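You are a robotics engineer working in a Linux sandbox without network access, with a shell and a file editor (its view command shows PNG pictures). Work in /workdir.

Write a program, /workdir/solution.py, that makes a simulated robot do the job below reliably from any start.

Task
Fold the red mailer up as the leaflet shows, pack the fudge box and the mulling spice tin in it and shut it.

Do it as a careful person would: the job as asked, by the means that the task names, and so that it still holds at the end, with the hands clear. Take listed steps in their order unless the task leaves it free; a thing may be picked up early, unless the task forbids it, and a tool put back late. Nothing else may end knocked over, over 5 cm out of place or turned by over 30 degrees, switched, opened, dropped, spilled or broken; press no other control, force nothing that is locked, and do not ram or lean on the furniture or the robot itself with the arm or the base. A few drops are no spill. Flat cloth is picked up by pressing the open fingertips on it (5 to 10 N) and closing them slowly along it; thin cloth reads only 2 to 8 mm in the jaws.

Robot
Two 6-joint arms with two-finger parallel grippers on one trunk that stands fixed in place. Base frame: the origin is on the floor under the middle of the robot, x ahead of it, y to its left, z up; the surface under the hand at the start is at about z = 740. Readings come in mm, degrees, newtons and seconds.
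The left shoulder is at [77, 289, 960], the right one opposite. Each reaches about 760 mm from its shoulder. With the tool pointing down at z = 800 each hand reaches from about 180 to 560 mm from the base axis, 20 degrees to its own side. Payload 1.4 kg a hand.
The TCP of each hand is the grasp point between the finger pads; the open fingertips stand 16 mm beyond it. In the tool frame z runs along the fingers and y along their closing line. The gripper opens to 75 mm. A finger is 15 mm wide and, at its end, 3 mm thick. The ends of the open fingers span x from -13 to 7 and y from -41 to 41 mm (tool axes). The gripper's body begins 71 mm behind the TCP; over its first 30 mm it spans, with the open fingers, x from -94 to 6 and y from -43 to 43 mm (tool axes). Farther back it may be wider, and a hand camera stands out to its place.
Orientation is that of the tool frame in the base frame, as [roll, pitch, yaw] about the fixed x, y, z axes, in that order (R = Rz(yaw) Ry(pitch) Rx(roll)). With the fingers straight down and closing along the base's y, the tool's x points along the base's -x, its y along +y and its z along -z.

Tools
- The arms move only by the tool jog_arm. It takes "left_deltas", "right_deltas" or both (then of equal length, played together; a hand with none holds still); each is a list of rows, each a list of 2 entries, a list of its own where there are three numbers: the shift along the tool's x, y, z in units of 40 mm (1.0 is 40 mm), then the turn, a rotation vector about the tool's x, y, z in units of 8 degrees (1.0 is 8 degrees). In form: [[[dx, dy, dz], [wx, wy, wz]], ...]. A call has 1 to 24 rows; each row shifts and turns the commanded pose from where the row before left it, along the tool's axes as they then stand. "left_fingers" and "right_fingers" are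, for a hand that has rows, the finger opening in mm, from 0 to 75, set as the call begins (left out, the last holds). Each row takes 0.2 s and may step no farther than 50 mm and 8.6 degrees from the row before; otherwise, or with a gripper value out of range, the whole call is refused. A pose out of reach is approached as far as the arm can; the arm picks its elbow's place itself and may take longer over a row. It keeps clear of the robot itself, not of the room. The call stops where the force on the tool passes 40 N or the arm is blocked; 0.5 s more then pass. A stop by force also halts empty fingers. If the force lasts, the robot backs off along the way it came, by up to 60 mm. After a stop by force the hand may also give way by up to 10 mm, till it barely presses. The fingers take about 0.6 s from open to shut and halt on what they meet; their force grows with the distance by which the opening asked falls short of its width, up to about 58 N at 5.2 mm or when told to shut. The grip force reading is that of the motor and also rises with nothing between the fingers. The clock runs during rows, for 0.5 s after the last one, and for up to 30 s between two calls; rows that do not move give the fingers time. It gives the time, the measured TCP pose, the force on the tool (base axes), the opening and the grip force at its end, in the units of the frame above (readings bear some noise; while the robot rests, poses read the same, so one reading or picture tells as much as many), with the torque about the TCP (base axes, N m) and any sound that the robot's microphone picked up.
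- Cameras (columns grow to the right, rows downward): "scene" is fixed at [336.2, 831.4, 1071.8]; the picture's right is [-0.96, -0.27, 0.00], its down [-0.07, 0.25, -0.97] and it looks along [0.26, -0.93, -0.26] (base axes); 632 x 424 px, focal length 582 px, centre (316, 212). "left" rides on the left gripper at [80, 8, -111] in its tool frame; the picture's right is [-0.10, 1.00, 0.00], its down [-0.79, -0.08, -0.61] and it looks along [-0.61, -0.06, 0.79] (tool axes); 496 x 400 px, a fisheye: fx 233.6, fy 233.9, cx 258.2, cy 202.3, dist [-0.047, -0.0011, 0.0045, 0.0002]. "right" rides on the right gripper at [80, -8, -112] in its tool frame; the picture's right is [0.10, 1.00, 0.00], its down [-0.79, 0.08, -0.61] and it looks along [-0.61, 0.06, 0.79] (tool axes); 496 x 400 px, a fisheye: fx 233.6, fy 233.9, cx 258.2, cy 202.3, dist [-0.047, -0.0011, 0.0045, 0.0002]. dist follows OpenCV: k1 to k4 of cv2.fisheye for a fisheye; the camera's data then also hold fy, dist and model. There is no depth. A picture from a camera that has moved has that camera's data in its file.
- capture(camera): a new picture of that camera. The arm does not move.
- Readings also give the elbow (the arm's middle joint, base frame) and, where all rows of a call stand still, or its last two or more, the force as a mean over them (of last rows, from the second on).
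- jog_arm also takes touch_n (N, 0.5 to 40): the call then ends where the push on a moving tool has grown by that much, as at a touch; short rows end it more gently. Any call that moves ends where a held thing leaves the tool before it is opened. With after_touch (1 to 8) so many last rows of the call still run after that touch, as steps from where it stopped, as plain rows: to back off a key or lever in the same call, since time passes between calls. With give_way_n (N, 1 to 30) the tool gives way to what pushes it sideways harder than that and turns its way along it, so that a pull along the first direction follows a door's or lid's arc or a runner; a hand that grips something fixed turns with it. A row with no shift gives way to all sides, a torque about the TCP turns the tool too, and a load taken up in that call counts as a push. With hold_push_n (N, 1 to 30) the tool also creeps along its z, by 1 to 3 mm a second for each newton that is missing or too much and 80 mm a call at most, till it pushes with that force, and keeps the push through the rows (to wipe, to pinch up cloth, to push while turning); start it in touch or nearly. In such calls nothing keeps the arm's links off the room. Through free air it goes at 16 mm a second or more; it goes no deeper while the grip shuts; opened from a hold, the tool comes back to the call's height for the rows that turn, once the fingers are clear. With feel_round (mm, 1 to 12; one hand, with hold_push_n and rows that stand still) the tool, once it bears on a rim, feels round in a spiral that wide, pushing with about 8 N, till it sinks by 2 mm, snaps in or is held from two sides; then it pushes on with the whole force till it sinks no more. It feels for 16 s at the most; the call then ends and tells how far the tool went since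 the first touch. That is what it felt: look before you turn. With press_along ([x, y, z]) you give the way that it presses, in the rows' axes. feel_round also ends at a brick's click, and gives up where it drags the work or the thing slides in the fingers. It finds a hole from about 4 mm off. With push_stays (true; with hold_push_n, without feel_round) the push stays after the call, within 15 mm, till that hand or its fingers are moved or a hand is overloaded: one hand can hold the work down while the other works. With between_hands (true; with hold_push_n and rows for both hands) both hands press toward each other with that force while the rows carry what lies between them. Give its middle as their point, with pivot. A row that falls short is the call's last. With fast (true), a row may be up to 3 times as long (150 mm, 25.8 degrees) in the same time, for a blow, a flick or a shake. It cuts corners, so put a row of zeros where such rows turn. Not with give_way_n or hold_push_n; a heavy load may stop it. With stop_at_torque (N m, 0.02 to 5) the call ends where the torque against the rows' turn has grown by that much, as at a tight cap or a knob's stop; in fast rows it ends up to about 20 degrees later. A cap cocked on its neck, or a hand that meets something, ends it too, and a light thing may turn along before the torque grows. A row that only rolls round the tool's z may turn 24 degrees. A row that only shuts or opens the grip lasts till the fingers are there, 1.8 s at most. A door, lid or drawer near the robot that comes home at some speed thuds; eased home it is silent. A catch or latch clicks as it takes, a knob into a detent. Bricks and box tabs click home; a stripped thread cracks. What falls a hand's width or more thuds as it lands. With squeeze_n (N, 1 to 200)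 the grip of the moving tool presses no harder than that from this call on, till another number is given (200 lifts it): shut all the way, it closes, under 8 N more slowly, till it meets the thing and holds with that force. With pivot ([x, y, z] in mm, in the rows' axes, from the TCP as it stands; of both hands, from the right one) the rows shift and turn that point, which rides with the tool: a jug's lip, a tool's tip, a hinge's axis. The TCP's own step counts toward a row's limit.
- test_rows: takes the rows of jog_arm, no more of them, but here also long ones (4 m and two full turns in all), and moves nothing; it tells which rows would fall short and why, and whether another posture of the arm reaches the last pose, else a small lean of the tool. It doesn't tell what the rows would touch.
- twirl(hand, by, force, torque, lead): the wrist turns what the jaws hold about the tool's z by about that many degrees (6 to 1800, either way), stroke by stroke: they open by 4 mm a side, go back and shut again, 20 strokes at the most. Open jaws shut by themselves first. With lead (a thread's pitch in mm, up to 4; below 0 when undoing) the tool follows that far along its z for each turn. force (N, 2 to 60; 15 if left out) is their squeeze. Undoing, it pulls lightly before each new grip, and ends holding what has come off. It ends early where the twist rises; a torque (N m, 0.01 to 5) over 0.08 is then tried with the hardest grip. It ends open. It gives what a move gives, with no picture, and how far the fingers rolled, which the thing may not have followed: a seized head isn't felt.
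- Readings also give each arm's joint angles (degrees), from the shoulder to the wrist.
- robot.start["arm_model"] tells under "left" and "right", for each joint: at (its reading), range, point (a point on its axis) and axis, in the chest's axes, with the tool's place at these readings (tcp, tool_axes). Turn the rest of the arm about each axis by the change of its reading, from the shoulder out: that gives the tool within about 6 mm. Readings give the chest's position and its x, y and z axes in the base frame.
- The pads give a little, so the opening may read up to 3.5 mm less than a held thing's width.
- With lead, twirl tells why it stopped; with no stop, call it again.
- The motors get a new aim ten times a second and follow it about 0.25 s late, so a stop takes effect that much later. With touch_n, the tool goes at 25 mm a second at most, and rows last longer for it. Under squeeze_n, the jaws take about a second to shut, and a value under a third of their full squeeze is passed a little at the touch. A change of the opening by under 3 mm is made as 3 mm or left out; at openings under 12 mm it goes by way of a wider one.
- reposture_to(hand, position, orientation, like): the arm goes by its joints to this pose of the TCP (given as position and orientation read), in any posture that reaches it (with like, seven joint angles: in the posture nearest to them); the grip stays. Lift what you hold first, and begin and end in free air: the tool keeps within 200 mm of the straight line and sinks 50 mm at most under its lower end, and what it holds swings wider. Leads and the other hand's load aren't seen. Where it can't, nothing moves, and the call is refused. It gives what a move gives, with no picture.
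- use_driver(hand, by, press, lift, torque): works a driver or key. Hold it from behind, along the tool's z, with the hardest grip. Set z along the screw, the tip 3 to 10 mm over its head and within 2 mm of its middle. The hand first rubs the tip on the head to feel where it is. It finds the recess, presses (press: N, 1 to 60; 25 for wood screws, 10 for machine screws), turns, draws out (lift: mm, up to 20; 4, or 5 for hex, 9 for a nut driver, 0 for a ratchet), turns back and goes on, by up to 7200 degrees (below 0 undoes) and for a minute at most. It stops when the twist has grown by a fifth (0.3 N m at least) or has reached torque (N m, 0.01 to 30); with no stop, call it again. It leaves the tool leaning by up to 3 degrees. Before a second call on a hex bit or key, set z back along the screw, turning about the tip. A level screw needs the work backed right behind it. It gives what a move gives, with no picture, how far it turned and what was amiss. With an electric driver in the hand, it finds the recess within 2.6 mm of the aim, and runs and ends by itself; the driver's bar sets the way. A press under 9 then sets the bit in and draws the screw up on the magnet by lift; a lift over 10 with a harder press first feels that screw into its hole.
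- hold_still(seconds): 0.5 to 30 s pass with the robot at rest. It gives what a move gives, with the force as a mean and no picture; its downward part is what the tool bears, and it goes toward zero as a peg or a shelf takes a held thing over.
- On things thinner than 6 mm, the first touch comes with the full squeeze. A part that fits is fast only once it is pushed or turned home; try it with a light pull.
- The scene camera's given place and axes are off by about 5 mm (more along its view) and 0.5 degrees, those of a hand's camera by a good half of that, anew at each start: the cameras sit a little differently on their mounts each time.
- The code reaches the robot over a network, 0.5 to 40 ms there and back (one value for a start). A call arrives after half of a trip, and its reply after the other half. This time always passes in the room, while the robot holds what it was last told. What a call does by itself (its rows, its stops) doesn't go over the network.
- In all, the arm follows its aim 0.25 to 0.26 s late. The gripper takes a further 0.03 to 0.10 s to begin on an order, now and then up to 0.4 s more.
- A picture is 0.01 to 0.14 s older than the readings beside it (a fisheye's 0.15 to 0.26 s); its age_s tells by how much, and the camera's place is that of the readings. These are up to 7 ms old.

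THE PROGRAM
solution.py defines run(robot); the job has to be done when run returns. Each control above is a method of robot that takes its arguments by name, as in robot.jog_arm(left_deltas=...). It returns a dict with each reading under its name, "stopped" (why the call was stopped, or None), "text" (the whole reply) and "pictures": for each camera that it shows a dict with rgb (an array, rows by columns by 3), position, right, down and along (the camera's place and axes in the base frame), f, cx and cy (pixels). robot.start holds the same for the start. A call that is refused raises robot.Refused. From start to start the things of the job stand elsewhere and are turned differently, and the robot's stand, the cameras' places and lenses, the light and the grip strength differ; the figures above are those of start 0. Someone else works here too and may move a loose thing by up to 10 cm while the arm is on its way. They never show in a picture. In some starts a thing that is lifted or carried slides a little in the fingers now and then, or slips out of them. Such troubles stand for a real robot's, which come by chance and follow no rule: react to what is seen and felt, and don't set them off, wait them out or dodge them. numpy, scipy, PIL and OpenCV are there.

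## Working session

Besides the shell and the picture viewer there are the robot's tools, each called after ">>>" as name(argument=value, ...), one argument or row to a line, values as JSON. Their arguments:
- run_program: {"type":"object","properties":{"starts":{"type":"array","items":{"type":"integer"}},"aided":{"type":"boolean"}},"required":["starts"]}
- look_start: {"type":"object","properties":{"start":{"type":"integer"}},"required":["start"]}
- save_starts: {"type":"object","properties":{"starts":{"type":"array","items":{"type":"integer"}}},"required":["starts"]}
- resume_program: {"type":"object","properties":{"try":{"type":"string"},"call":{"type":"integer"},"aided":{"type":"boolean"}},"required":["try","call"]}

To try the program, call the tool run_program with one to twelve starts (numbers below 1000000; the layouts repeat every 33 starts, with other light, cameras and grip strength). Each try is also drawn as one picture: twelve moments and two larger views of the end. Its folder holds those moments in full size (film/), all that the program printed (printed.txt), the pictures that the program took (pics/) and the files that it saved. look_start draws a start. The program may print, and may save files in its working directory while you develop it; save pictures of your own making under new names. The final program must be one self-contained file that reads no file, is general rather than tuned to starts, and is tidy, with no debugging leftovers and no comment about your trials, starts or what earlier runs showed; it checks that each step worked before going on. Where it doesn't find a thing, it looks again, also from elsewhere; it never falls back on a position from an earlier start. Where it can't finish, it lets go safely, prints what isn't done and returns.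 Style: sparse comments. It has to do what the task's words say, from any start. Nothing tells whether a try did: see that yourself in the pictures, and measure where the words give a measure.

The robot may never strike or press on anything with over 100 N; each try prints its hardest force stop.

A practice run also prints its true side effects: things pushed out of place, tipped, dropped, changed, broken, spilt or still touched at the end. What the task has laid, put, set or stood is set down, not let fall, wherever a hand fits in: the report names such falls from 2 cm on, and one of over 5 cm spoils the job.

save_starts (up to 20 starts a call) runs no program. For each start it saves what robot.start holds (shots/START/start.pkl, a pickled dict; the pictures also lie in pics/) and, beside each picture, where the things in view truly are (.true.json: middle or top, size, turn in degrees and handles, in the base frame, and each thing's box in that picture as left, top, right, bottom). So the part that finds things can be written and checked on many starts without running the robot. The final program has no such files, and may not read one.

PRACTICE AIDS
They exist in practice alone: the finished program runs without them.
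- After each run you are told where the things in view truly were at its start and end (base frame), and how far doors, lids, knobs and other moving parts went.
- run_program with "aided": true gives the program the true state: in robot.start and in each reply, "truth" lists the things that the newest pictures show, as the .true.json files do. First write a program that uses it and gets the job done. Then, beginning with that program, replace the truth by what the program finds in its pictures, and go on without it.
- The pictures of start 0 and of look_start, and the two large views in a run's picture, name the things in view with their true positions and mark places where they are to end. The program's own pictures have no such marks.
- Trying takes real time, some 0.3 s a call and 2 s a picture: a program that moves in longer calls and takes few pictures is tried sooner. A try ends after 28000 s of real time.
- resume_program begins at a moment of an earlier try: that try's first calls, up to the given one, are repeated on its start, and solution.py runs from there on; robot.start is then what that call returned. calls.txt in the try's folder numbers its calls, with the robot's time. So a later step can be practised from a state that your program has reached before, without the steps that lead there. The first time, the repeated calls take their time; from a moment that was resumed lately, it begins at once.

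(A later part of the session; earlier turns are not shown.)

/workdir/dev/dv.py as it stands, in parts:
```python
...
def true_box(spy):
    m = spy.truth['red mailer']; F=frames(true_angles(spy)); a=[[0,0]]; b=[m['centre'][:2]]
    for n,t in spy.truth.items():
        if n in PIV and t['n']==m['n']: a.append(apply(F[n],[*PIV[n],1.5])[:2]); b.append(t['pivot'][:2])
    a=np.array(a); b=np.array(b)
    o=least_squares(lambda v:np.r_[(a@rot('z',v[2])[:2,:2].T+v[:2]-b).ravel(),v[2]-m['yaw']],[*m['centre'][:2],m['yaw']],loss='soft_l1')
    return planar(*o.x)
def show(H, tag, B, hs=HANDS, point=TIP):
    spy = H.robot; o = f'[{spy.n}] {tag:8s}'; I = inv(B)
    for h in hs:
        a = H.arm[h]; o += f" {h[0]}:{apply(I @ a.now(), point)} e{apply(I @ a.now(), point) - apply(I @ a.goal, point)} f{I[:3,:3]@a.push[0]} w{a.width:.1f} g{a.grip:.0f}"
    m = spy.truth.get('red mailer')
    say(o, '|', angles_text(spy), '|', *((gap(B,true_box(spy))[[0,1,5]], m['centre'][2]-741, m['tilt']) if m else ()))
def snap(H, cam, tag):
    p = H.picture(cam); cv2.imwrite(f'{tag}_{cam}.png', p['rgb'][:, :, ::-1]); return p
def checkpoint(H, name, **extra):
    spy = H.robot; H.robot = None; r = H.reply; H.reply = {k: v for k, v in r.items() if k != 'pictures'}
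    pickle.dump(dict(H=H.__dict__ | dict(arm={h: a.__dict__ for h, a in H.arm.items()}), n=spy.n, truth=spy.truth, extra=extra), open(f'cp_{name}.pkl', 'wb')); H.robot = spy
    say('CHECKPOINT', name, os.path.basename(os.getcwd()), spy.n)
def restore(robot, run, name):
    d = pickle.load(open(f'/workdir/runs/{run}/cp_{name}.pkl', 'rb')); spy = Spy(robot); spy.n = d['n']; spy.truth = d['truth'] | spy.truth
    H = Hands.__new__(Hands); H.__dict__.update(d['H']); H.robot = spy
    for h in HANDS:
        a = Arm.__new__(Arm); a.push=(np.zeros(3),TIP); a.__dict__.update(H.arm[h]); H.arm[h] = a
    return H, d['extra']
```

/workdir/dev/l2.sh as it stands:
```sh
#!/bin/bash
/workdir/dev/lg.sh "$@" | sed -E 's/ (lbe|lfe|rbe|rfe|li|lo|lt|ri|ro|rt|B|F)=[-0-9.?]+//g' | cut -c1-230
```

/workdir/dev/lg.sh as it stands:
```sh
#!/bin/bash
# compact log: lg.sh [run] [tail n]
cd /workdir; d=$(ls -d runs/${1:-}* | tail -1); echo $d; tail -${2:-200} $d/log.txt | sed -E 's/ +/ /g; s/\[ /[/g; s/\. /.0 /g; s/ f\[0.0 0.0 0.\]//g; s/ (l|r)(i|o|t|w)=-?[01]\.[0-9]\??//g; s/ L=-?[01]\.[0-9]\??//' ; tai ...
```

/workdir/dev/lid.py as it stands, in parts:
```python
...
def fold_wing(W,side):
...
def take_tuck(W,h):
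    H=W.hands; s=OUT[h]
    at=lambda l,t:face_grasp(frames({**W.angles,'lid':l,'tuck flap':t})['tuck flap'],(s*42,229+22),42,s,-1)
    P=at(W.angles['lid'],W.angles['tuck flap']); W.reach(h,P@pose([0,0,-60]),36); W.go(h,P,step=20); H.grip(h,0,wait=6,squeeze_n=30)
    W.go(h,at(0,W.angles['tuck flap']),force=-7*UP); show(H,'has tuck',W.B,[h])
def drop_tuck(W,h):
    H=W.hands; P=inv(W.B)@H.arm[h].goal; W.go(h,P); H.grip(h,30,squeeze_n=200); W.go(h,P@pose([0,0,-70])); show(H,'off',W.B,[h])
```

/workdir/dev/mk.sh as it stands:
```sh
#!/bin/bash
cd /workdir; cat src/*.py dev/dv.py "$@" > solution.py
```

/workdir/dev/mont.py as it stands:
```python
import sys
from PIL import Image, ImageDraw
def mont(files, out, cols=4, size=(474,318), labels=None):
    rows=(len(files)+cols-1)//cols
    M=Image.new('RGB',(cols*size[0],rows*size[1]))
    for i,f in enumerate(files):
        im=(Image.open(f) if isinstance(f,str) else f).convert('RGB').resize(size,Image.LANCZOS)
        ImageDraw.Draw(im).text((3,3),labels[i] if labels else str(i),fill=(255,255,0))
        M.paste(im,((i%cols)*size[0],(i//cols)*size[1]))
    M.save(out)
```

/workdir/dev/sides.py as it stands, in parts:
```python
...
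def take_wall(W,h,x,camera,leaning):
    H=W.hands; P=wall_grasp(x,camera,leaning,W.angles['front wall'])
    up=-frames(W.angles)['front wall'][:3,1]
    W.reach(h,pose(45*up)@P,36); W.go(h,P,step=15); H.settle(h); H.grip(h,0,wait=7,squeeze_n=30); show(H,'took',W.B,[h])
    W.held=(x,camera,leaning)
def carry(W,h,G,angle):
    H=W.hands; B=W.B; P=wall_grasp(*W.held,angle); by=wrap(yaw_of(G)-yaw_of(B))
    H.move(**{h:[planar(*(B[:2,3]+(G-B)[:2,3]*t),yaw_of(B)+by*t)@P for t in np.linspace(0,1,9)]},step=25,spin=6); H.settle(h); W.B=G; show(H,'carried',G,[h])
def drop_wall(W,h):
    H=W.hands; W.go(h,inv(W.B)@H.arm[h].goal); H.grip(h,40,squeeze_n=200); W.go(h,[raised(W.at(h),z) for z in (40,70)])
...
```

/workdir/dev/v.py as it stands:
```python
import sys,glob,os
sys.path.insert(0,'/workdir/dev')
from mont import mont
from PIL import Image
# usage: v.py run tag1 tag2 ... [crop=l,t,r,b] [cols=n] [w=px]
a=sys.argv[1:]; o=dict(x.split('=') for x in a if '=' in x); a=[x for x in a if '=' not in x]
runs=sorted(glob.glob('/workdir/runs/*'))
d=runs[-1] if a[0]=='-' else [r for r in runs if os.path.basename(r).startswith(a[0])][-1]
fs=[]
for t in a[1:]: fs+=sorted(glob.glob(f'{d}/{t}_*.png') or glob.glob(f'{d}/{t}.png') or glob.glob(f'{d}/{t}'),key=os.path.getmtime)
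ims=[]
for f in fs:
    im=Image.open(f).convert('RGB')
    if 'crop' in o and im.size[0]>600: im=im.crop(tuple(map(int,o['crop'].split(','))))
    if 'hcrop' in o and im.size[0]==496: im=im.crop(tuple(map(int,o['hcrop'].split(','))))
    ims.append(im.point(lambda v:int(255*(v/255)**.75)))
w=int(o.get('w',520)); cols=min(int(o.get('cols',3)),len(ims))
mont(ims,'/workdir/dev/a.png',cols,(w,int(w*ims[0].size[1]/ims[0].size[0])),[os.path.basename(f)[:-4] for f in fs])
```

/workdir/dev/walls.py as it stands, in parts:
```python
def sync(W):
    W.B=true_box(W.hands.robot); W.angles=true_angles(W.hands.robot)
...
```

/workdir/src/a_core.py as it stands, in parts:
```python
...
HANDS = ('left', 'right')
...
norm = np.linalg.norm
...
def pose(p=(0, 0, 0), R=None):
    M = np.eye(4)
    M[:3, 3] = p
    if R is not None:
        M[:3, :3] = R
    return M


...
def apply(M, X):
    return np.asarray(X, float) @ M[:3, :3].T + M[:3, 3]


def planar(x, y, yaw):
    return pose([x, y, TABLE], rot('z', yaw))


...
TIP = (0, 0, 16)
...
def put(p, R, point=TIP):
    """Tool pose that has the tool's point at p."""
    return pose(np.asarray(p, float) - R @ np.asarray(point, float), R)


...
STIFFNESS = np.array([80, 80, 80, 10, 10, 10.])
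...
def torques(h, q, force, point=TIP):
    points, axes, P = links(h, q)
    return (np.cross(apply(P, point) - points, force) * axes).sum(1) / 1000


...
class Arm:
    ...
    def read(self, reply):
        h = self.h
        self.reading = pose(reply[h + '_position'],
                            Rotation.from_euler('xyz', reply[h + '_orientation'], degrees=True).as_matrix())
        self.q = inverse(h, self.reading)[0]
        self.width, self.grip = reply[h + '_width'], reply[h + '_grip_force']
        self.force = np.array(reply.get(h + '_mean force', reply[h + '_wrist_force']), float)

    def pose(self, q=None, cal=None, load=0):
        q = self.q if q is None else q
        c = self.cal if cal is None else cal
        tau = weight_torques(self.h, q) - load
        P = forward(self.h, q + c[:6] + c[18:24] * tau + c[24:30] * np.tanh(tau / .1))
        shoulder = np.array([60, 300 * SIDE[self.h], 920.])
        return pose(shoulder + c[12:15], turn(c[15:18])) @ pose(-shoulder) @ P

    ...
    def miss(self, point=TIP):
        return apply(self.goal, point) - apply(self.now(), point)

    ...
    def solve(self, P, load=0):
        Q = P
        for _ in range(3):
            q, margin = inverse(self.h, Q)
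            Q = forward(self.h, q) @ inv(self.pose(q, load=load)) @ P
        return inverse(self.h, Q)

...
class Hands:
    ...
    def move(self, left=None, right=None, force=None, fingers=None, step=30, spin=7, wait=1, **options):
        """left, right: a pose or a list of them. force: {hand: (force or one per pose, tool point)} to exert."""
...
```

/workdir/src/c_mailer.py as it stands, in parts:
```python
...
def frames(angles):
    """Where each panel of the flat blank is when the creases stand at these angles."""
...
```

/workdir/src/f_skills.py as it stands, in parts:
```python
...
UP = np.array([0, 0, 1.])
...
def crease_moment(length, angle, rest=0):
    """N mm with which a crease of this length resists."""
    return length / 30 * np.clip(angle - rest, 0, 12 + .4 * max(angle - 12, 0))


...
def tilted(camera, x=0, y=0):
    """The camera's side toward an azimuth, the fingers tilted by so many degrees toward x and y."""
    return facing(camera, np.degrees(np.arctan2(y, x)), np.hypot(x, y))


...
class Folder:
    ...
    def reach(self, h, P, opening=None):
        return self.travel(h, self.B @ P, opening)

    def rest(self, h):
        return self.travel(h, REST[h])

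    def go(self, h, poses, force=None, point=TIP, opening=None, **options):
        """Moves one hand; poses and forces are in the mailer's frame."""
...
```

```bash
cd /workdir; dev/l2.sh; python3 dev/v.py - w55 w115 w165 wing cols=4 w=400
```

```text
runs/057_start2
[378] has tuck r:[41.7 40.3 191.8] e[-0.3 -1.1 4.5] f[0.0 0.0 -7.] w2.4 g27 | T=51.7 | [0.1 8.4 1.0 ] 1.0 0
CHECKPOINT rtuck 057_start2 378
[381] behind l:[-119.0 72.8 124.7] e[1.0 -1.0 -0.9] w0.0 g39 | T=51.9 | [-0.1 0.1 -0.1] 0.0 0
[382] w15 l:[-119.9 49.0 124.4] e[0.1 3.2 -0.3] f[0.3 -1.1 -0.0 ] w11.9 g0 | lw=14.4 T=51.8 | [0.0 0.0 -0.] 0.0 0
[383] w35 l:[-116.8 33.2 124.0 ] e[-1.8 3.4 -0.3] f[1.1 -1.5 -0.0 ] w28.6 g0 | lw=35.2 T=51.9 | [0.0 -0.8 0.4] 0.0 0
[384] w55 l:[-106.1 18.9 123.4] e[-0.1 -0.9 -0.5] f[2.1 -1.5 -0.0 ] w38.6 g0 | lw=59.6 T=51.8 | [0.0 -0.9 0.4] 0.0 0
[386] w75 l:[-93.5 12.2 122.1] e[1.5 -1.6 -1.7] f[3.1 -0.8 -0.0 ] w44.6 g0 | lw=78.6 T=51.8 | [0.0 -0.8 0.4] 0.0 0
[387] w95 l:[-77.1 11.2 125.1] e[2.9 -1.6 1.3] f[3.9 0.3 0.0 ] w44.6 g0 | lw=100.7 T=51.8 | [0.1 -0.8 0.4] 1.0 0
[388] w115 l:[-59.9 14.6 123.8] e[5.1 -1.3 -0.0 ] f[4.2 0.7 0.0 ] w44.6 g1 | lw=122.8 T=51.8 | [0.1 -0.8 0.4] 1.0 0
[390] w135 l:[-50.6 19.4 124.8] e[3.4 -4.4 0.7] f[3.8 0.0 0.0 ] w34.8 g0 | lw=136.5 T=51.9 | [0.0 -0.9 0.4] 1.0 0
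[391] w150 l:[-46.1 28.3 124.8] e[1.9 -3.6 0.5] f[2.9 -0.0 0.0 ] w25.7 g1 | lw=149.1 T=52.0 | [0.1 -1.2 0.3] 1.0 0
[392] w165 l:[-44.9 38.5 124.8] e[0.1 -2.4 0.2] f[1.6 0.0 0.0 ] w14.9 g0 | lw=163.2 T=52.3 | [0.2 -1.9 0.5] 1.0 0
[394] pinch l:[-44.7 48.2 124.9] e[0.1 -0.1 0.2] f[1.6 0.0 0.0 ] w7.0 g46 | lw=172.0 T=52.4 | [0.2 -2.3 0.6] 1.0 0
[399] done l:[-144.1 31.0 141.9] e[-0.2 -1.2 0.8] w62.1 g0 | lw=95.0 T=52.3 | [0.4 -2.4 0.7] 0.0 0
CHECKPOINT lwing 057_start2 399
```

View /workdir/dev/a.png

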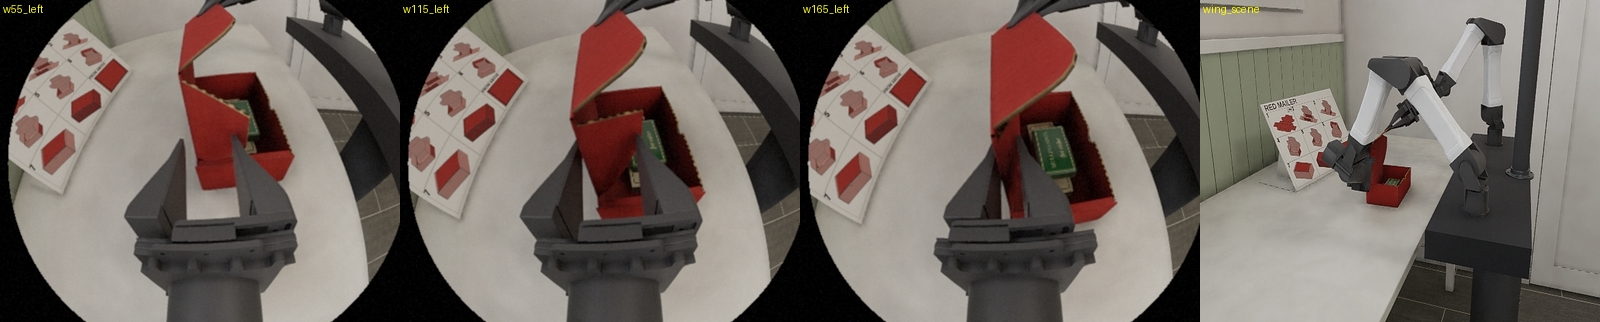

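```bash
cd /workdir
cat >> dev/lid.py <<'EOF'
def shut(W,r=36):
    H=W.hands; l0,t0=W.angles['lid'],W.angles['tuck flap']
    S=put((0,61,42),tilted(180,0,-55)); W.reach('left',pose([0,25,10])@S,0); W.go('left',S,step=10)
    def at(l,t,tl,off=0):
        F=frames({**W.angles,'lid':l,'tuck flap':t}); M=F['tuck flap']; p=apply(M,(0,229+r,-2-off))
        arms=[p-apply(F['lid'],(0,119.4,1.5)),p-apply(M,(0,229,1.5))]
        f=np.linalg.solve([[-a[2],a[1]] for a in arms],[crease_moment(164,l-l0),4.7*(t-t0)])
        return put(p,tilted(180,0,tl)),np.r_[0,f]
    W.reach('right',at(l0,t0,5,25)[0],0); W.go('right',at(l0,t0,5,0)[0],step=8); show(H,'touch',W.B)
    for k in ((l0+8,t0+9,8),(l0+18,t0+20,14),(32,86,24),(44,102,33),(54,112,40),(62,114,44),(67,112,46),(71,110,47)):
        P,f=at(*k); H.move(left=W.B@S,right=W.B@P,force={'right':(W.B[:3,:3]@f,TIP),'left':(W.B[:3,:3]@[0,-max(f[1]-1,0),0],TIP)},step=10); show(H,'c%d'%k[0],W.B)
        if k[0] in (44,62,71): snap(H,'right','c%d'%k[0])
    snap(H,'scene','in'); checkpoint(H,'in',B=W.B)
    H.move(left=W.B@S,right=W.B@pose([0,-10,3])@P,step=5); show(H,'eased',W.B)
    W.go('right',[pose([0,-25,6])@P,pose([0,-35,60])@P]); show(H,'left',W.B); snap(H,'right','left'); sync(W)
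    top=lambda l,off=0:put(apply(frames({**W.angles,'lid':l})['lid'],(0,212,-2-off)),tilted(180,0,20))
    l=W.angles['lid']; W.reach('right',top(l,20),0)
    for l,F in ((l,0),(78,3),(85,5),(90,8),(90,14)):
        W.go('right',top(l),force=-F*UP,step=6); show(H,'p%d'%l,W.B,['right'])
    W.go('right',top(90,50)); W.go('left',pose([0,40,25])@S); show(H,'done',W.B); snap(H,'right','done'); snap(H,'scene','done')
EOF
cat > dev/e30.py <<'EOF'
def run(robot):
    H,x=restore(robot,'057_start2','lwing'); spy=H.robot; W=Folder(H,true_box(spy)); sync(W)
    drop_tuck(W,'right'); W.rest('right'); sync(W); take_tuck(W,'left'); sync(W)
    fold_wing(W,'right'); sync(W); drop_tuck(W,'left'); W.rest('left'); sync(W)
    take_wall(W,'right',40,0,-42); carry(W,'right',planar(400,-40,-55),90); drop_wall(W,'right'); sync(W)
    take_wall(W,'right',20,180,0); carry(W,'right',planar(400,-40,-20),90); drop_wall(W,'right'); sync(W)
    checkpoint(H,'wings',B=W.B)
    shut(W); W.rest('left'); W.rest('right')
EOF
dev/mk.sh dev/flat.py dev/walls.py dev/sides.py dev/lid.py dev/e30.py
```

```text
(no output)
```

>>> resume_program(
  try="057_start2",
  call=399,
  aided=true,
)

```text
start 2: the program crashed; ended at 740 s after 70 calls; force stops 0; side effects: none; picture: runs/058_start2/film.png
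truly, at the start (base frame, mm): red mailer middle [394.0, 55.0, 741.0], turned -88.0 degrees; fudge box middle [485.0, 322.0, 749.0], turned 28.0 degrees; red mailer inside top [398.0, 55.0, 743.0], turned -88.0 degrees; mulling spice tin middle [320.0, -296.0, 749.0], turned -126.0 degrees; red mailer right front ear middle [312.0, -63.0, 741.0], turned to -0.0 degrees (shut 90.0, open 0.0); red mailer right inner wall middle [402.0, -139.0, 741.0], turned to 0.0 degrees (shut 90.0, open 0.0); red mailer right wall top middle [401.0, -105.0, 741.0], turned to 0.0 degrees (shut 90.0, open 0.0); red mailer right outer wall middle [399.0, -70.0, 741.0], turned to -0.0 degrees (shut 90.0, open 0.0); red mailer front wall middle [306.0, 51.0, 741.0], turned to 0.0 degrees (shut 90.0, open 0.0); red mailer right back ear middle [485.0, -56.0, 741.0], turned to 0.0 degrees (shut 90.0, open 0.0); red mailer back wall middle [482.0, 59.0, 741.0], turned to -0.0 degrees (shut 90.0, open 0.0); red mailer right lid wing middle [573.0, -43.0, 741.0], turned to 0.0 degrees (shut 90.0, open 0.0); red mailer left front ear middle [303.0, 166.0, 741.0], turned to -0.0 degrees (shut 90.0, open 0.0); red mailer left outer wall middle [389.0, 180.0, 741.0], turned to -0.0 degrees (shut 90.0, open 0.0); red mailer lid middle [568.0, 62.0, 741.0], turned to -0.0 degrees (shut 90.0, open 0.0); red mailer left inner wall middle [386.0, 249.0, 741.0], turned to 0.0 degrees (shut 90.0, open 0.0)
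truly, at the end (base frame, mm): red mailer middle [395.0, -42.0, 741.0], turned -20.0 degrees; fudge box middle [403.0, -47.0, 752.0], turned -19.0 degrees; red mailer inside top [397.0, -38.0, 743.0], turned -20.0 degrees; mulling spice tin middle [398.0, -50.0, 770.0], turned -19.0 degrees; red mailer back wall middle [414.0, 11.0, 773.0], turned to 89.7 degrees (shut 90.0, open 0.0); red mailer lid middle [416.0, 17.0, 859.0], turned to -5.5 degrees (shut 90.0, open 0.0); red mailer front wall middle [377.0, -95.0, 773.0], turned to 90.3 degrees (shut 90.0, open 0.0); red mailer right wall top middle [480.0, -72.0, 805.0], turned to 78.6 degrees (shut 90.0, open 0.0); red mailer right lid wing middle [484.0, -32.0, 862.0], turned to 94.9 degrees (shut 90.0, open 0.0); red mailer left lid wing middle [333.0, 22.0, 862.0], turned to 94.9 degrees (shut 90.0, open 0.0); red mailer right inner wall middle [477.0, -71.0, 775.0], turned to 100.6 degrees (shut 90.0, open 0.0); red mailer left inner wall middle [314.0, -13.0, 774.0], turned to 89.6 degrees (shut 90.0, open 0.0); red mailer left wall top middle [310.0, -12.0, 805.0], turned to 89.8 degrees (shut 90.0, open 0.0); red mailer right outer wall middle [483.0, -73.0, 773.0], turned to 89.7 degrees (shut 90.0, open 0.0); red mailer left outer wall middle [307.0, -11.0, 773.0], turned to 89.6 degrees (shut 90.0, open 0.0); red mailer tuck flap middle [411.0, 2.0, 932.0], turned to 53.6 degrees (shut 90.0, open 0.0)
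truly, parts that move: red mailer right front ear turns from 90 (shut) to 0 (open) degrees: -0 at the start, -0 to -0 on the way, -0 at the end; red mailer right inner wall turns from 90 (shut) to 0 (open) degrees: 0 at the start, 0 to 100.6 on the way, 100.6 at the end; red mailer right wall top turns from 90 (shut) to 0 (open) degrees: 0 at the start, 0 to 78.8 on the way, 78.6 at the end; red mailer right outer wall turns from 90 (shut) to 0 (open) degrees: -0 at the start, -0 to 89.7 on the way, 89.7 at the end; red mailer front wall turns from 90 (shut) to 0 (open) degrees: 0 at the start, 0 to 90.9 on the way, 90.3 at the end; red mailer right back ear turns from 90 (shut) to 0 (open) degrees: 0 at the start, 0 to 0 on the way, 0 at the end; red mailer back wall turns from 90 (shut) to 0 (open) degrees: -0 at the start, -0 to 91.2 on the way, 89.7 at the end; red mailer right lid wing turns from 90 (shut) to 0 (open) degrees: 0 at the start, 0 to 172 on the way, 94.9 at the end
Traceback (most recent call last):
  File "solution.py", line 1064, in run
    shut(W); W.rest('left'); W.rest('right')
    ~~~~^^^
  File "solution.py", line 1045, in shut
    W.reach('right',at(l0,t0,5,25)[0],0); W.go('right',at(l0,t0,5,0)[0],step=8); show(H,'touch',W.B)
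    ~~~~~~~^^^^^^^^^^^^^^^^^^^^^^^^^^^^^
  File "solution.py", line 676, in reach
    return self.travel(h, self.B @ P, opening)
           ~~~~~~~~~~~^^^^^^^^^^^^^^^^^^^^^^^^
  File "solution.py", line 673, in travel
    return self.hands.move(**{h: best[1]}, fingers=fingers, step=45, spin=8.3, squeeze_n=200)
           ~~~~~~~~~~~~~~~^^^^^^^^^^^^^^^^^^^^^^^^^^^^^^^^^^^^^^^^^^^^^^^^^^^^^^^^^^^^^^^^^^^
  File "solution.py", line 333, in move
    aims[h], heading[h] = self.aims_for(h, poses[h], pushes, point)
                          ~~~~~~~~~~~~~^^^^^^^^^^^^^^^^^^^^^^^^^^^^
  File "solution.py", line 359, in aims_for
    raise Trouble('a pose is out of the %s arm\'s reach' % h)
<run_path>.Trouble: a pose is out of the right arm's reach
```

```bash
cd /workdir; dev/l2.sh; python3 dev/v.py - c44 c62 c71 in left done cols=4 w=400
```

```text
runs/058_start2
[402] off r:[89.4 -9.6 221.4] e[1.2 -1.0 2.7] w30.5 g0 | lw=95.0 L=-3.6 T=53.7 | [-1.3 0.2 -0.4] 0.0 0
[409] has tuck l:[-40.5 34.2 188.8] e[1.5 -0.7 2.2] f[0.0 0.0 -7.] w2.4 g33 | lw=95.0 T=53.7 | [0.2 0.2 0.2] 0.0 0
[412] behind r:[119.7 70.2 122.6] e[-0.3 -3.1 -3.0 ] w0.0 g40 | lw=95.0 T=53.6 | [0.0 -0.1 -0.0 ] 0.0 0
[413] w15 r:[120.6 47.3 124.3] e[0.6 1.9 -0.4] f[-0.3 -1.1 -0.0 ] w11.9 g0 | lw=95.0 rw=14.9 T=53.6 | [-0.1 -0.4 -0.2] 0.0 0
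[414] w35 r:[116.4 31.8 124.3] e[1.4 2.4 0.1] f[-1.1 -1.5 -0.0 ] w28.6 g0 | lw=95.0 rw=35.6 T=53.5 | [0.3 -1.2 -0.6] 0.0 0
[415] w55 r:[105.4 18.7 124.0 ] e[-0.6 -0.7 0.1] f[-2.1 -1.5 -0.0 ] w38.6 g0 | lw=95.0 rw=60.0 T=53.5 | [0.2 -1.5 -0.8] 0.0 0
[417] w75 r:[92.6 11.4 125.0 ] e[-2.4 -2.0 1.3] f[-3.1 -0.8 -0.0 ] w44.6 g0 | lw=95.0 rw=79.6 T=53.4 | [0.3 -1.5 -0.8] 0.0 0
[418] w95 r:[75.8 10.7 126.0 ] e[-4.2 -1.7 2.4] f[-3.9 0.3 0.0 ] w44.6 g1 | lw=95.0 rw=102.9 T=53.4 | [0.3 -1.4 -0.8] 1.0 0
[419] w115 r:[59.7 11.8 124.3] e[-5.3 -3.6 0.5] f[-4.2 0.7 0.0 ] w44.6 g1 | lw=95.0 rw=122.7 T=53.4 | [0.3 -1.2 -0.6] 1.0 0
[421] w135 r:[48.9 21.4 125.7] e[-5.1 -2.0 1.7] f[-3.8 0.0 0.0 ] w34.8 g0 | lw=95.0 rw=141.0 T=53.5 | [0.2 -1.7 -0.6] 1.0 0
[422] w150 r:[45.4 30.8 125.3] e[-2.6 -0.6 1.0 ] f[-2.9 0.0 0.0 ] w25.7 g0 | lw=95.0 rw=154.2 T=53.6 | [0.2 -1.9 -0.6] 0.0 0
[423] w165 r:[44.2 38.8 125.3] e[-0.8 -1.6 0.7] f[-1.6 0.0 0.0 ] w14.9 g1 | lw=95.0 rw=164.7 T=53.6 | [0.2 -2.1 -0.7] 0.0 0
[425] pinch r:[43.6 48.7 125.4] e[-1.1 0.8 0.7] f[-1.6 0.0 0.0 ] w7.3 g45 | lw=95.0 rw=172.0 T=53.7 | [0.2 -2.0 -0.7] 1.0 0
[430] done r:[144.4 33.4 141.9] e[0.6 1.7 0.8] w62.4 g0 | lw=95.0 rw=95.1 T=53.6 | [0.1 -2.0 -0.6] 0.0 0
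[433] off l:[-87.4 -5.7 221.9] e[1.7 0.9 5.4] w30.2 g0 | lw=95.0 L=-3.7 rw=95.1 T=53.7 | [0.2 0.0 0.1] 0.0 0
[443] took r:[41.5 -55.6 36.8] e[1.5 1.0 -0.7] w2.7 g31 | lw=95.0 L=-3.9 rw=95.1 T=53.6 | [-0.1 1.3 0.6] 0.0 0
[448] carried r:[39.0 -57.1 37.8] e[-1.0 -0.6 0.3] w2.7 g30 | lw=95.0 L=-4.0 rw=95.0 T=53.6 | [-2.6 -2.9 0.5] 1.0 0
[459] took r:[21.1 -56.3 36.5] e[1.1 -0.1 -1.0 ] w2.4 g30 | lw=94.9 L=-6.7 rw=95.0 T=79.4 | [-0.3 -0.4 0.1] 0.0 0
[464] carried r:[19.1 -57.7 36.9] e[-0.9 -1.2 -0.6] w2.4 g30 | lw=94.9 L=-5.5 rw=95.0 T=53.6 | [-4.1 -3.6 0.5] 1.0 0
CHECKPOINT wings 058_start2 467
  File "solution.py", line 1045, in shut
    W.reach('right',at(l0,t0,5,25)[0],0); W.go('right',at(l0,t0,5,0)[0],step=8); show(H,'touch',W.B)
    ~~~~~~~^^^^^^^^^^^^^^^^^^^^^^^^^^^^^
  File "solution.py", line 676, in reach
    return self.travel(h, self.B @ P, opening)
           ~~~~~~~~~~~^^^^^^^^^^^^^^^^^^^^^^^^
  File "solution.py", line 673, in travel
    return self.hands.move(**{h: best[1]}, fingers=fingers, step=45, spin=8.3, squeeze_n=200)
           ~~~~~~~~~~~~~~~^^^^^^^^^^^^^^^^^^^^^^^^^^^^^^^^^^^^^^^^^^^^^^^^^^^^^^^^^^^^^^^^^^^
  File "solution.py", line 333, in move
    aims[h], heading[h] = self.aims_for(h, poses[h], pushes, point)
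                          ~~~~~~~~~~~~~^^^^^^^^^^^^^^^^^^^^^^^^^^^^
  File "solution.py", line 359, in aims_for
    raise Trouble('a pose is out of the %s arm\'s reach' % h)
<run_path>.Trouble: a pose is out of the right arm's reachTraceback (most recent call last):
  File "/workdir/dev/v.py", line 18, in <module>
    mont(ims,'/workdir/dev/a.png',cols,(w,int(w*ims[0].size[1]/ims[0].size[0])),[os.path.basename(f)[:-4] for f in fs])
                                                ~~~^^^
IndexError: list index out of range
```

View /workdir/dev/a.png

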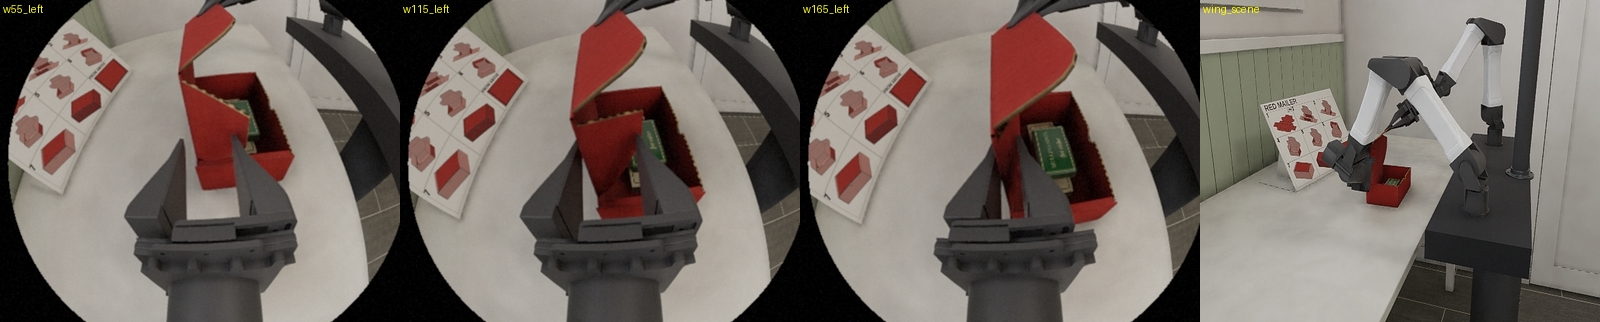

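```bash
cd /workdir; python3 - <<'EOF'
s=open('dev/lid.py').read()
s=s.replace("at(l0,t0,5,25)[0],0); W.go('right',at(l0,t0,5,0)[0]","at(l0,t0,20,20)[0],0); W.go('right',at(l0,t0,20,0)[0]").replace("(l0+8,t0+9,8),(l0+18,t0+20,14),(32,86,24),(44,102,33)","(l0+8,t0+9,22),(l0+18,t0+20,25),(32,86,30),(44,102,35)")
open('dev/lid.py','w').write(s)
EOF
cat > dev/e31.py <<'EOF'
def run(robot):
    H,x=restore(robot,'058_start2','wings'); spy=H.robot; W=Folder(H,true_box(spy)); sync(W)
    shut(W); W.rest('left'); W.rest('right')
EOF
dev/mk.sh dev/flat.py dev/walls.py dev/sides.py dev/lid.py dev/e31.py
```

```text
(no output)
```

>>> resume_program(
  try="058_start2",
  call=467,
  aided=true,
)

```text
start 2: the program ran to its end; ended at 777 s after 31 calls; force stops 0; side effects: none; picture: runs/059_start2/film.png
truly, at the start (base frame, mm): red mailer middle [394.0, 55.0, 741.0], turned -88.0 degrees; fudge box middle [485.0, 322.0, 749.0], turned 28.0 degrees; red mailer inside top [398.0, 55.0, 743.0], turned -88.0 degrees; mulling spice tin middle [320.0, -296.0, 749.0], turned -126.0 degrees; red mailer right front ear middle [312.0, -63.0, 741.0], turned to -0.0 degrees (shut 90.0, open 0.0); red mailer right inner wall middle [402.0, -139.0, 741.0], turned to 0.0 degrees (shut 90.0, open 0.0); red mailer right wall top middle [401.0, -105.0, 741.0], turned to 0.0 degrees (shut 90.0, open 0.0); red mailer right outer wall middle [399.0, -70.0, 741.0], turned to -0.0 degrees (shut 90.0, open 0.0); red mailer front wall middle [306.0, 51.0, 741.0], turned to 0.0 degrees (shut 90.0, open 0.0); red mailer right back ear middle [485.0, -56.0, 741.0], turned to 0.0 degrees (shut 90.0, open 0.0); red mailer back wall middle [482.0, 59.0, 741.0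], turned to -0.0 degrees (shut 90.0, open 0.0); red mailer right lid wing middle [573.0, -43.0, 741.0], turned to 0.0 degrees (shut 90.0, open 0.0); red mailer left front ear middle [303.0, 166.0, 741.0], turned to -0.0 degrees (shut 90.0, open 0.0); red mailer left outer wall middle [389.0, 180.0, 741.0], turned to -0.0 degrees (shut 90.0, open 0.0); red mailer lid middle [568.0, 62.0, 741.0], turned to -0.0 degrees (shut 90.0, open 0.0); red mailer left inner wall middle [386.0, 249.0, 741.0], turned to 0.0 degrees (shut 90.0, open 0.0)
truly, at the end (base frame, mm): red mailer middle [382.0, -78.0, 741.0], turned -18.0 degrees; fudge box middle [391.0, -79.0, 752.0], turned -17.0 degrees; mulling spice tin middle [386.0, -81.0, 770.0], turned -17.0 degrees; red mailer tuck flap middle [364.0, -133.0, 869.0], turned to 46.9 degrees (shut 90.0, open 0.0); red mailer front wall middle [364.0, -131.0, 773.0], turned to 90.7 degrees (shut 90.0, open 0.0); red mailer right lid wing middle [457.0, -105.0, 821.0], turned to 94.8 degrees (shut 90.0, open 0.0); red mailer lid middle [386.0, -66.0, 839.0], turned to 50.0 degrees (shut 90.0, open 0.0); red mailer left lid wing middle [305.0, -55.0, 821.0], turned to 94.7 degrees (shut 90.0, open 0.0); red mailer right wall top middle [468.0, -106.0, 805.0], turned to 78.6 degrees (shut 90.0, open 0.0); red mailer left wall top middle [296.0, -50.0, 805.0], turned to 89.8 degrees (shut 90.0, open 0.0); red mailer right inner wall middle [464.0, -105.0, 775.0], turned to 100.6 degrees (shut 90.0, open 0.0); red mailer right outer wall middle [471.0, -107.0, 773.0], turned to 89.7 degrees (shut 90.0, open 0.0); red mailer left inner wall middle [300.0, -51.0, 774.0], turned to 89.6 degrees (shut 90.0, open 0.0); red mailer left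 outer wall middle [293.0, -49.0, 773.0], turned to 89.6 degrees (shut 90.0, open 0.0); red mailer back wall middle [399.0, -25.0, 773.0], turned to 91.2 degrees (shut 90.0, open 0.0)
truly, parts that move: red mailer right front ear turns from 90 (shut) to 0 (open) degrees: -0 at the start, -0 to -0 on the way, -0 at the end; red mailer right inner wall turns from 90 (shut) to 0 (open) degrees: 0 at the start, 0 to 100.6 on the way, 100.6 at the end; red mailer right wall top turns from 90 (shut) to 0 (open) degrees: 0 at the start, 0 to 78.8 on the way, 78.6 at the end; red mailer right outer wall turns from 90 (shut) to 0 (open) degrees: -0 at the start, -0 to 89.7 on the way, 89.7 at the end; red mailer front wall turns from 90 (shut) to 0 (open) degrees: 0 at the start, 0 to 91 on the way, 90.7 at the end; red mailer right back ear turns from 90 (shut) to 0 (open) degrees: 0 at the start, 0 to 0 on the way, 0 at the end; red mailer back wall turns from 90 (shut) to 0 (open) degrees: -0 at the start, -0 to 91.2 on the way, 91.2 at the end; red mailer right lid wing turns from 90 (shut) to 0 (open) degrees: 0 at the start, 0 to 172 on the way, 94.8 at the end
```

```bash
cd /workdir; dev/l2.sh; python3 dev/v.py - c44 c62 c71 in left done cols=4 w=400
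```

```text
runs/059_start2
[471] touch l:[0.9 61.3 42.4] e[0.9 0.3 0.4] w0.0 g41 r:[0.7 44.8 201.9] e[0.7 1.2 1.7] w0.0 g40 | lw=94.9 L=-5.5 rw=94.9 T=53.6 | [-0.0 -0.0 0.] 0.0 0
[472] c2 l:[1.2 61.9 42.5] e[1.2 0.9 0.5] w0.0 g41 r:[0.8 23.8 192.2] e[0.8 2.2 -0.2] f[-0.0 0.0 -1.4] w0.0 g39 | lw=94.9 rw=94.9 T=61.0 | [-0.0 -0.0 0.] 0.0 0
[473] c12 l:[0.2 61.2 41.5] e[0.2 0.2 -0.5] w0.0 g41 r:[1.1 1.3 177.7] e[1.1 3.2 0.0 ] f[-0.0 0.7 -2.8] w0.0 g40 | lw=94.9 L=10.8 rw=94.9 T=73.7 | [-0.0 -0.0 -0.] 0.0 0
[474] c32 l:[-0.5 58.3 45.9] e[-0.5 -2.7 3.9] f[0.0 -1.5 0.0 ] w0.0 g41 r:[1.3 -24.7 149.8] e[1.3 9.6 5.8] f[-0.0 2.5 -3.5] w0.0 g39 | lw=94.9 L=26.3 rw=94.9 T=89.6 | [0.0 -0.1 0.0 ] 0.0 0
[475] c44 l:[-1.7 57.7 43.9] e[-1.7 -3.3 1.9] f[0.0 -3.8 0.0 ] w0.0 g42 r:[0.3 -32.2 120.4] e[0.3 9.8 4.6] f[-0.0 4.8 -4.0 ] w0.0 g40 | lw=94.9 L=39.6 rw=94.9 T=113.6 | [0.1 -0.3 -0.0 ] 0.0 0
[477] c54 l:[-2.6 48.9 47.3] e[-2.6 -12.1 5.3] f[0.0 -5.7 0.0 ] w0.0 g42 r:[-0.2 -33.2 93.9] e[-0.2 10.6 -1.4] f[0.0 6.7 -3.7] w0.0 g40 | lw=94.8 L=15.9 rw=94.8 T=61.0 | [-0.1 -10.7 0.7] 0.0 0
[478] c62 l:[-6.1 45.0 47.9] e[-6.1 -16.0 5.9] f[0.0 -6.4 0.0 ] w0.0 g41 r:[0.5 -32.4 83.4] e[0.5 13.4 2.7] f[0.0 7.4 -3.0 ] w0.0 g40 | lw=94.8 L=15.9 rw=94.8 T=61.0 | [-0.3 -15.5 1.0 ] 0.0 0
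[480] c67 l:[-1.5 45.3 47.9] e[-1.5 -15.7 5.9] f[0.0 -6.4 0.0 ] w0.0 g42 r:[1.5 -34.9 75.4] e[1.5 13.3 3.6] f[0.0 7.4 -2.4] w0.0 g40 | lw=94.8 L=15.9 rw=94.8 T=61.0 | [-0.2 -15.5 1.0 ] 0.0 0
[481] c71 l:[-6.3 45.3 49.3] e[-6.3 -15.7 7.3] f[-0.0 -6.2 0.0 ] w0.0 g42 r:[-1.6 -37.9 67.9] e[-1.6 11.8 3.4] f[-0.0 7.2 -2.0 ] w0.0 g40 | lw=94.8 L=15.9 rw=94.8 T=61.0 | [-0.4 -15.6 1.1] 0.0 0
CHECKPOINT in 059_start2 483
[484] eased l:[-1.0 58.5 42.7] e[-1.0 -2.5 0.7] w0.0 g42 r:[-1.0 -59.9 67.4] e[-1.0 -0.3 -0.1] w0.0 g39 | lw=94.8 L=15.9 rw=94.8 T=61.0 | [-0.4 -15.6 1.1] 0.0 0
[485] left l:[-0.9 58.7 42.8] e[-0.9 -2.3 0.8] w0.0 g42 r:[-0.0 -83.5 123.3] e[-0.0 1.2 -1.3] w0.0 g39 | lw=94.8 L=15.9 rw=94.8 T=61.0 | [-0.4 -15.6 1.1] 0.0 0
[488] p15 r:[1.5 31.6 153.7] e[1.5 0.0 -0.3] w0.0 g40 | lw=94.8 L=18.2 rw=94.8 T=61.0 | [0.0 0.0 -0.] 0.0 0
[489] p78 r:[-0.2 -30.8 85.0 ] e[-0.2 4.2 -0.3] f[0.0 0.0 -3.] w0.0 g40 | lw=94.7 L=75.4 rw=94.8 T=60.7 | [-0.0 -16.3 0.5] 0.0 0
[490] p85 r:[-0.4 -37.0 71.9] e[-0.4 -0.2 -2.3] f[0.0 0.0 -5.] w0.0 g40 | lw=94.7 L=85.6 rw=94.8 T=53.5 | [-0.5 -20.2 0.0 ] 0.0 0
[491] p90 r:[-0.6 -36.8 70.3] e[-0.6 0.6 4.2] f[0.0 0.0 -8.] w0.0 g39 | lw=94.7 L=86.4 rw=94.8 T=45.1 | [-0.5 -20.2 0.0 ] 0.0 0
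[492] p90 r:[-0.2 -36.2 70.1] e[-0.2 1.2 4.0 ] f[0.0 0.0 -14.] w0.0 g40 | lw=94.7 L=86.8 rw=94.8 T=40.8 | [-0.5 -20.2 0.0 ] 0.0 0
[494] done l:[1.1 100.1 66.9] e[1.1 -0.9 -0.1] w0.0 g42 r:[-0.5 -35.4 119.8] e[-0.5 2.9 3.7] w0.0 g40 | lw=94.7 L=53.2 rw=94.8 T=46.5 | [-0.4 -21.1 0.0 ] 0.0 0
```

View /workdir/dev/a.png

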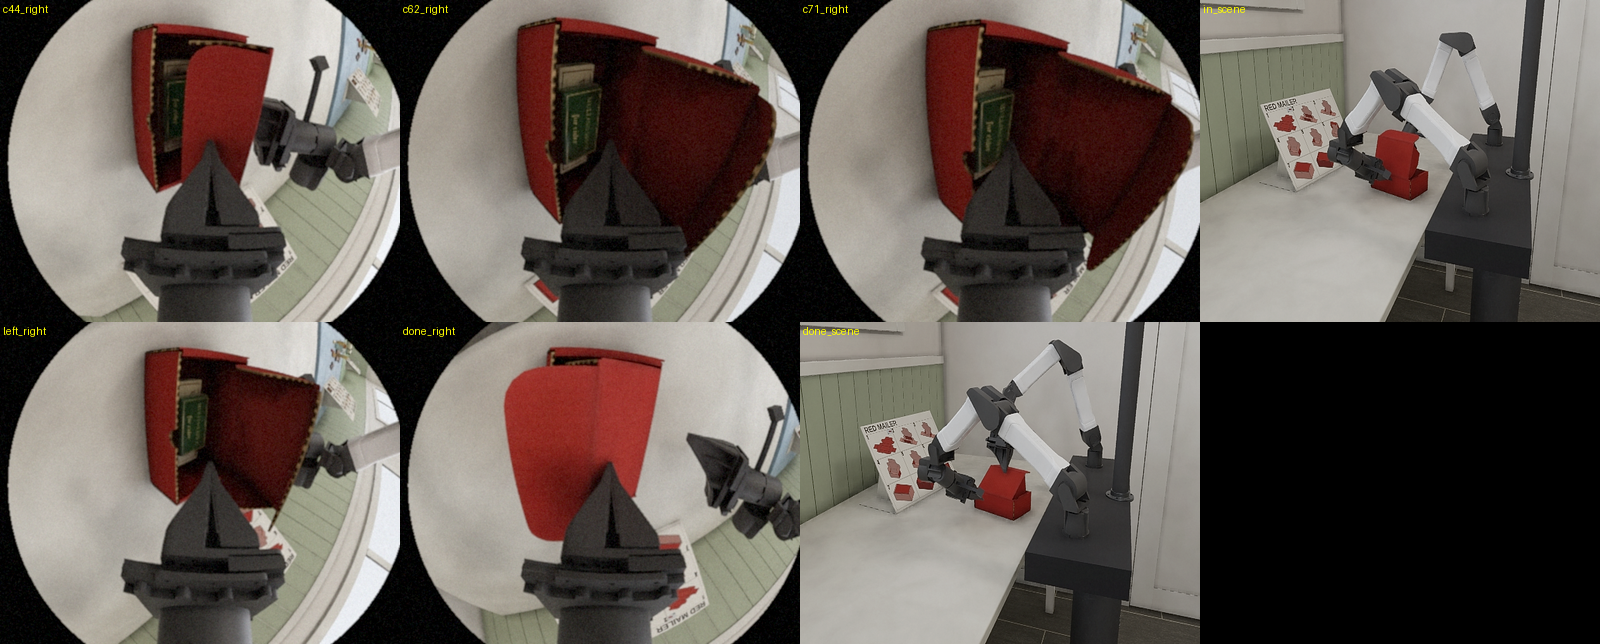

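```bash
cd /workdir; python3 - <<'EOF'
s=open('dev/lid.py').read()
a=s.index("    for k in ((l0+8"); b=s.index("    snap(H,'scene','in')")
s=s[:a]+'''    extra={h:np.zeros(3) for h in HANDS}
    for k in ((l0+8,t0+8,22),(l0+17,t0+17,25),(22,78,28),(32,88,30),(41,98,34),(49,106,38),(55,111,41),(59,112,43),(63,112,44),(67,111,46),(71,108,47)):
        P,f=at(*k); f=W.B[:3,:3]@f*.6
        H.move(left=W.B@S,right=W.B@P,force={'right':(f+extra['right'],TIP),'left':(extra['left'],TIP)},step=10,wait=0); show(H,'c%d'%k[0],W.B)
        for h in HANDS:
            a=H.arm[h]; J=np.array([torques(h,a.q,d) for d in np.eye(3)]); m=a.miss()
            if norm(m)>1.5: extra[h]+=.7*np.linalg.solve(1000*(J/STIFFNESS)@J.T,m)
'''+s[b:]
s=s.replace("def shut(W,r=36)","def shut(W,r=33)")
open('dev/lid.py','w').write(s)
EOF
dev/mk.sh dev/flat.py dev/walls.py dev/sides.py dev/lid.py dev/e31.py
```

```text
(no output)
```

>>> resume_program(
  try="058_start2",
  call=467,
  aided=true,
)

```text
start 2: the program ran to its end; ended at 777 s after 31 calls; force stops 0; side effects: none; picture: runs/060_start2/film.png
truly, at the start (base frame, mm): red mailer middle [394.0, 55.0, 741.0], turned -88.0 degrees; fudge box middle [485.0, 322.0, 749.0], turned 28.0 degrees; red mailer inside top [398.0, 55.0, 743.0], turned -88.0 degrees; mulling spice tin middle [320.0, -296.0, 749.0], turned -126.0 degrees; red mailer right front ear middle [312.0, -63.0, 741.0], turned to -0.0 degrees (shut 90.0, open 0.0); red mailer right inner wall middle [402.0, -139.0, 741.0], turned to 0.0 degrees (shut 90.0, open 0.0); red mailer right wall top middle [401.0, -105.0, 741.0], turned to 0.0 degrees (shut 90.0, open 0.0); red mailer right outer wall middle [399.0, -70.0, 741.0], turned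 to -0.0 degrees (shut 90.0, open 0.0); red mailer front wall middle [306.0, 51.0, 741.0], turned to 0.0 degrees (shut 90.0, open 0.0); red mailer right back ear middle [485.0, -56.0, 741.0], turned to 0.0 degrees (shut 90.0, open 0.0); red mailer back wall middle [482.0, 59.0, 741.0], turned to -0.0 degrees (shut 90.0, open 0.0); red mailer right lid wing middle [573.0, -43.0, 741.0], turned to 0.0 degrees (shut 90.0, open 0.0); red mailer left front ear middle [303.0, 166.0, 741.0], turned to -0.0 degrees (shut 90.0, open 0.0); red mailer left outer wall middle [389.0, 180.0, 741.0], turned to -0.0 degrees (shut 90.0, open 0.0); red mailer lid middle [568.0, 62.0, 741.0], turned to -0.0 degrees (shut 90.0, open 0.0); red mailer left inner wall middle [386.0, 249.0, 741.0], turned to 0.0 degrees (shut 90.0, open 0.0)
truly, at the end (base frame, mm): red mailer middle [389.0, -52.0, 741.0], turned -17.0 degrees; fudge box middle [398.0, -56.0, 752.0], turned -16.0 degrees; mulling spice tin middle [393.0, -59.0, 770.0], turned -16.0 degrees; red mailer tuck flap middle [371.0, -108.0, 869.0], turned to 44.1 degrees (shut 90.0, open 0.0); red mailer front wall middle [372.0, -106.0, 773.0], turned to 90.7 degrees (shut 90.0, open 0.0); red mailer right lid wing middle [465.0, -79.0, 820.0], turned to 94.9 degrees (shut 90.0, open 0.0); red mailer lid middle [393.0, -41.0, 838.0], turned to 50.6 degrees (shut 90.0, open 0.0); red mailer left lid wing middle [312.0, -31.0, 820.0], turned to 94.8 degrees (shut 90.0, open 0.0); red mailer right wall top middle [475.0, -79.0, 805.0], turned to 78.6 degrees (shut 90.0, open 0.0); red mailer left wall top middle [303.0, -25.0, 805.0], turned to 89.8 degrees (shut 90.0, open 0.0); red mailer right inner wall middle [471.0, -78.0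, 775.0], turned to 100.6 degrees (shut 90.0, open 0.0); red mailer left inner wall middle [307.0, -26.0, 774.0], turned to 89.6 degrees (shut 90.0, open 0.0); red mailer right outer wall middle [478.0, -80.0, 773.0], turned to 89.7 degrees (shut 90.0, open 0.0); red mailer left outer wall middle [300.0, -24.0, 773.0], turned to 89.6 degrees (shut 90.0, open 0.0); red mailer back wall middle [406.0, 1.0, 773.0], turned to 91.2 degrees (shut 90.0, open 0.0)
truly, parts that move: red mailer right front ear turns from 90 (shut) to 0 (open) degrees: -0 at the start, -0 to -0 on the way, -0 at the end; red mailer right inner wall turns from 90 (shut) to 0 (open) degrees: 0 at the start, 0 to 100.6 on the way, 100.6 at the end; red mailer right wall top turns from 90 (shut) to 0 (open) degrees: 0 at the start, 0 to 78.6 on the way, 78.6 at the end; red mailer right outer wall turns from 90 (shut) to 0 (open) degrees: -0 at the start, -0 to 89.7 on the way, 89.7 at the end; red mailer front wall turns from 90 (shut) to 0 (open) degrees: 0 at the start, 0 to 90.9 on the way, 90.7 at the end; red mailer right back ear turns from 90 (shut) to 0 (open) degrees: 0 at the start, 0 to 0 on the way, 0 at the end; red mailer back wall turns from 90 (shut) to 0 (open) degrees: -0 at the start, -0 to 91.2 on the way, 91.2 at the end; red mailer right lid wing turns from 90 (shut) to 0 (open) degrees: 0 at the start, 0 to 94.9 on the way, 94.9 at the end
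```

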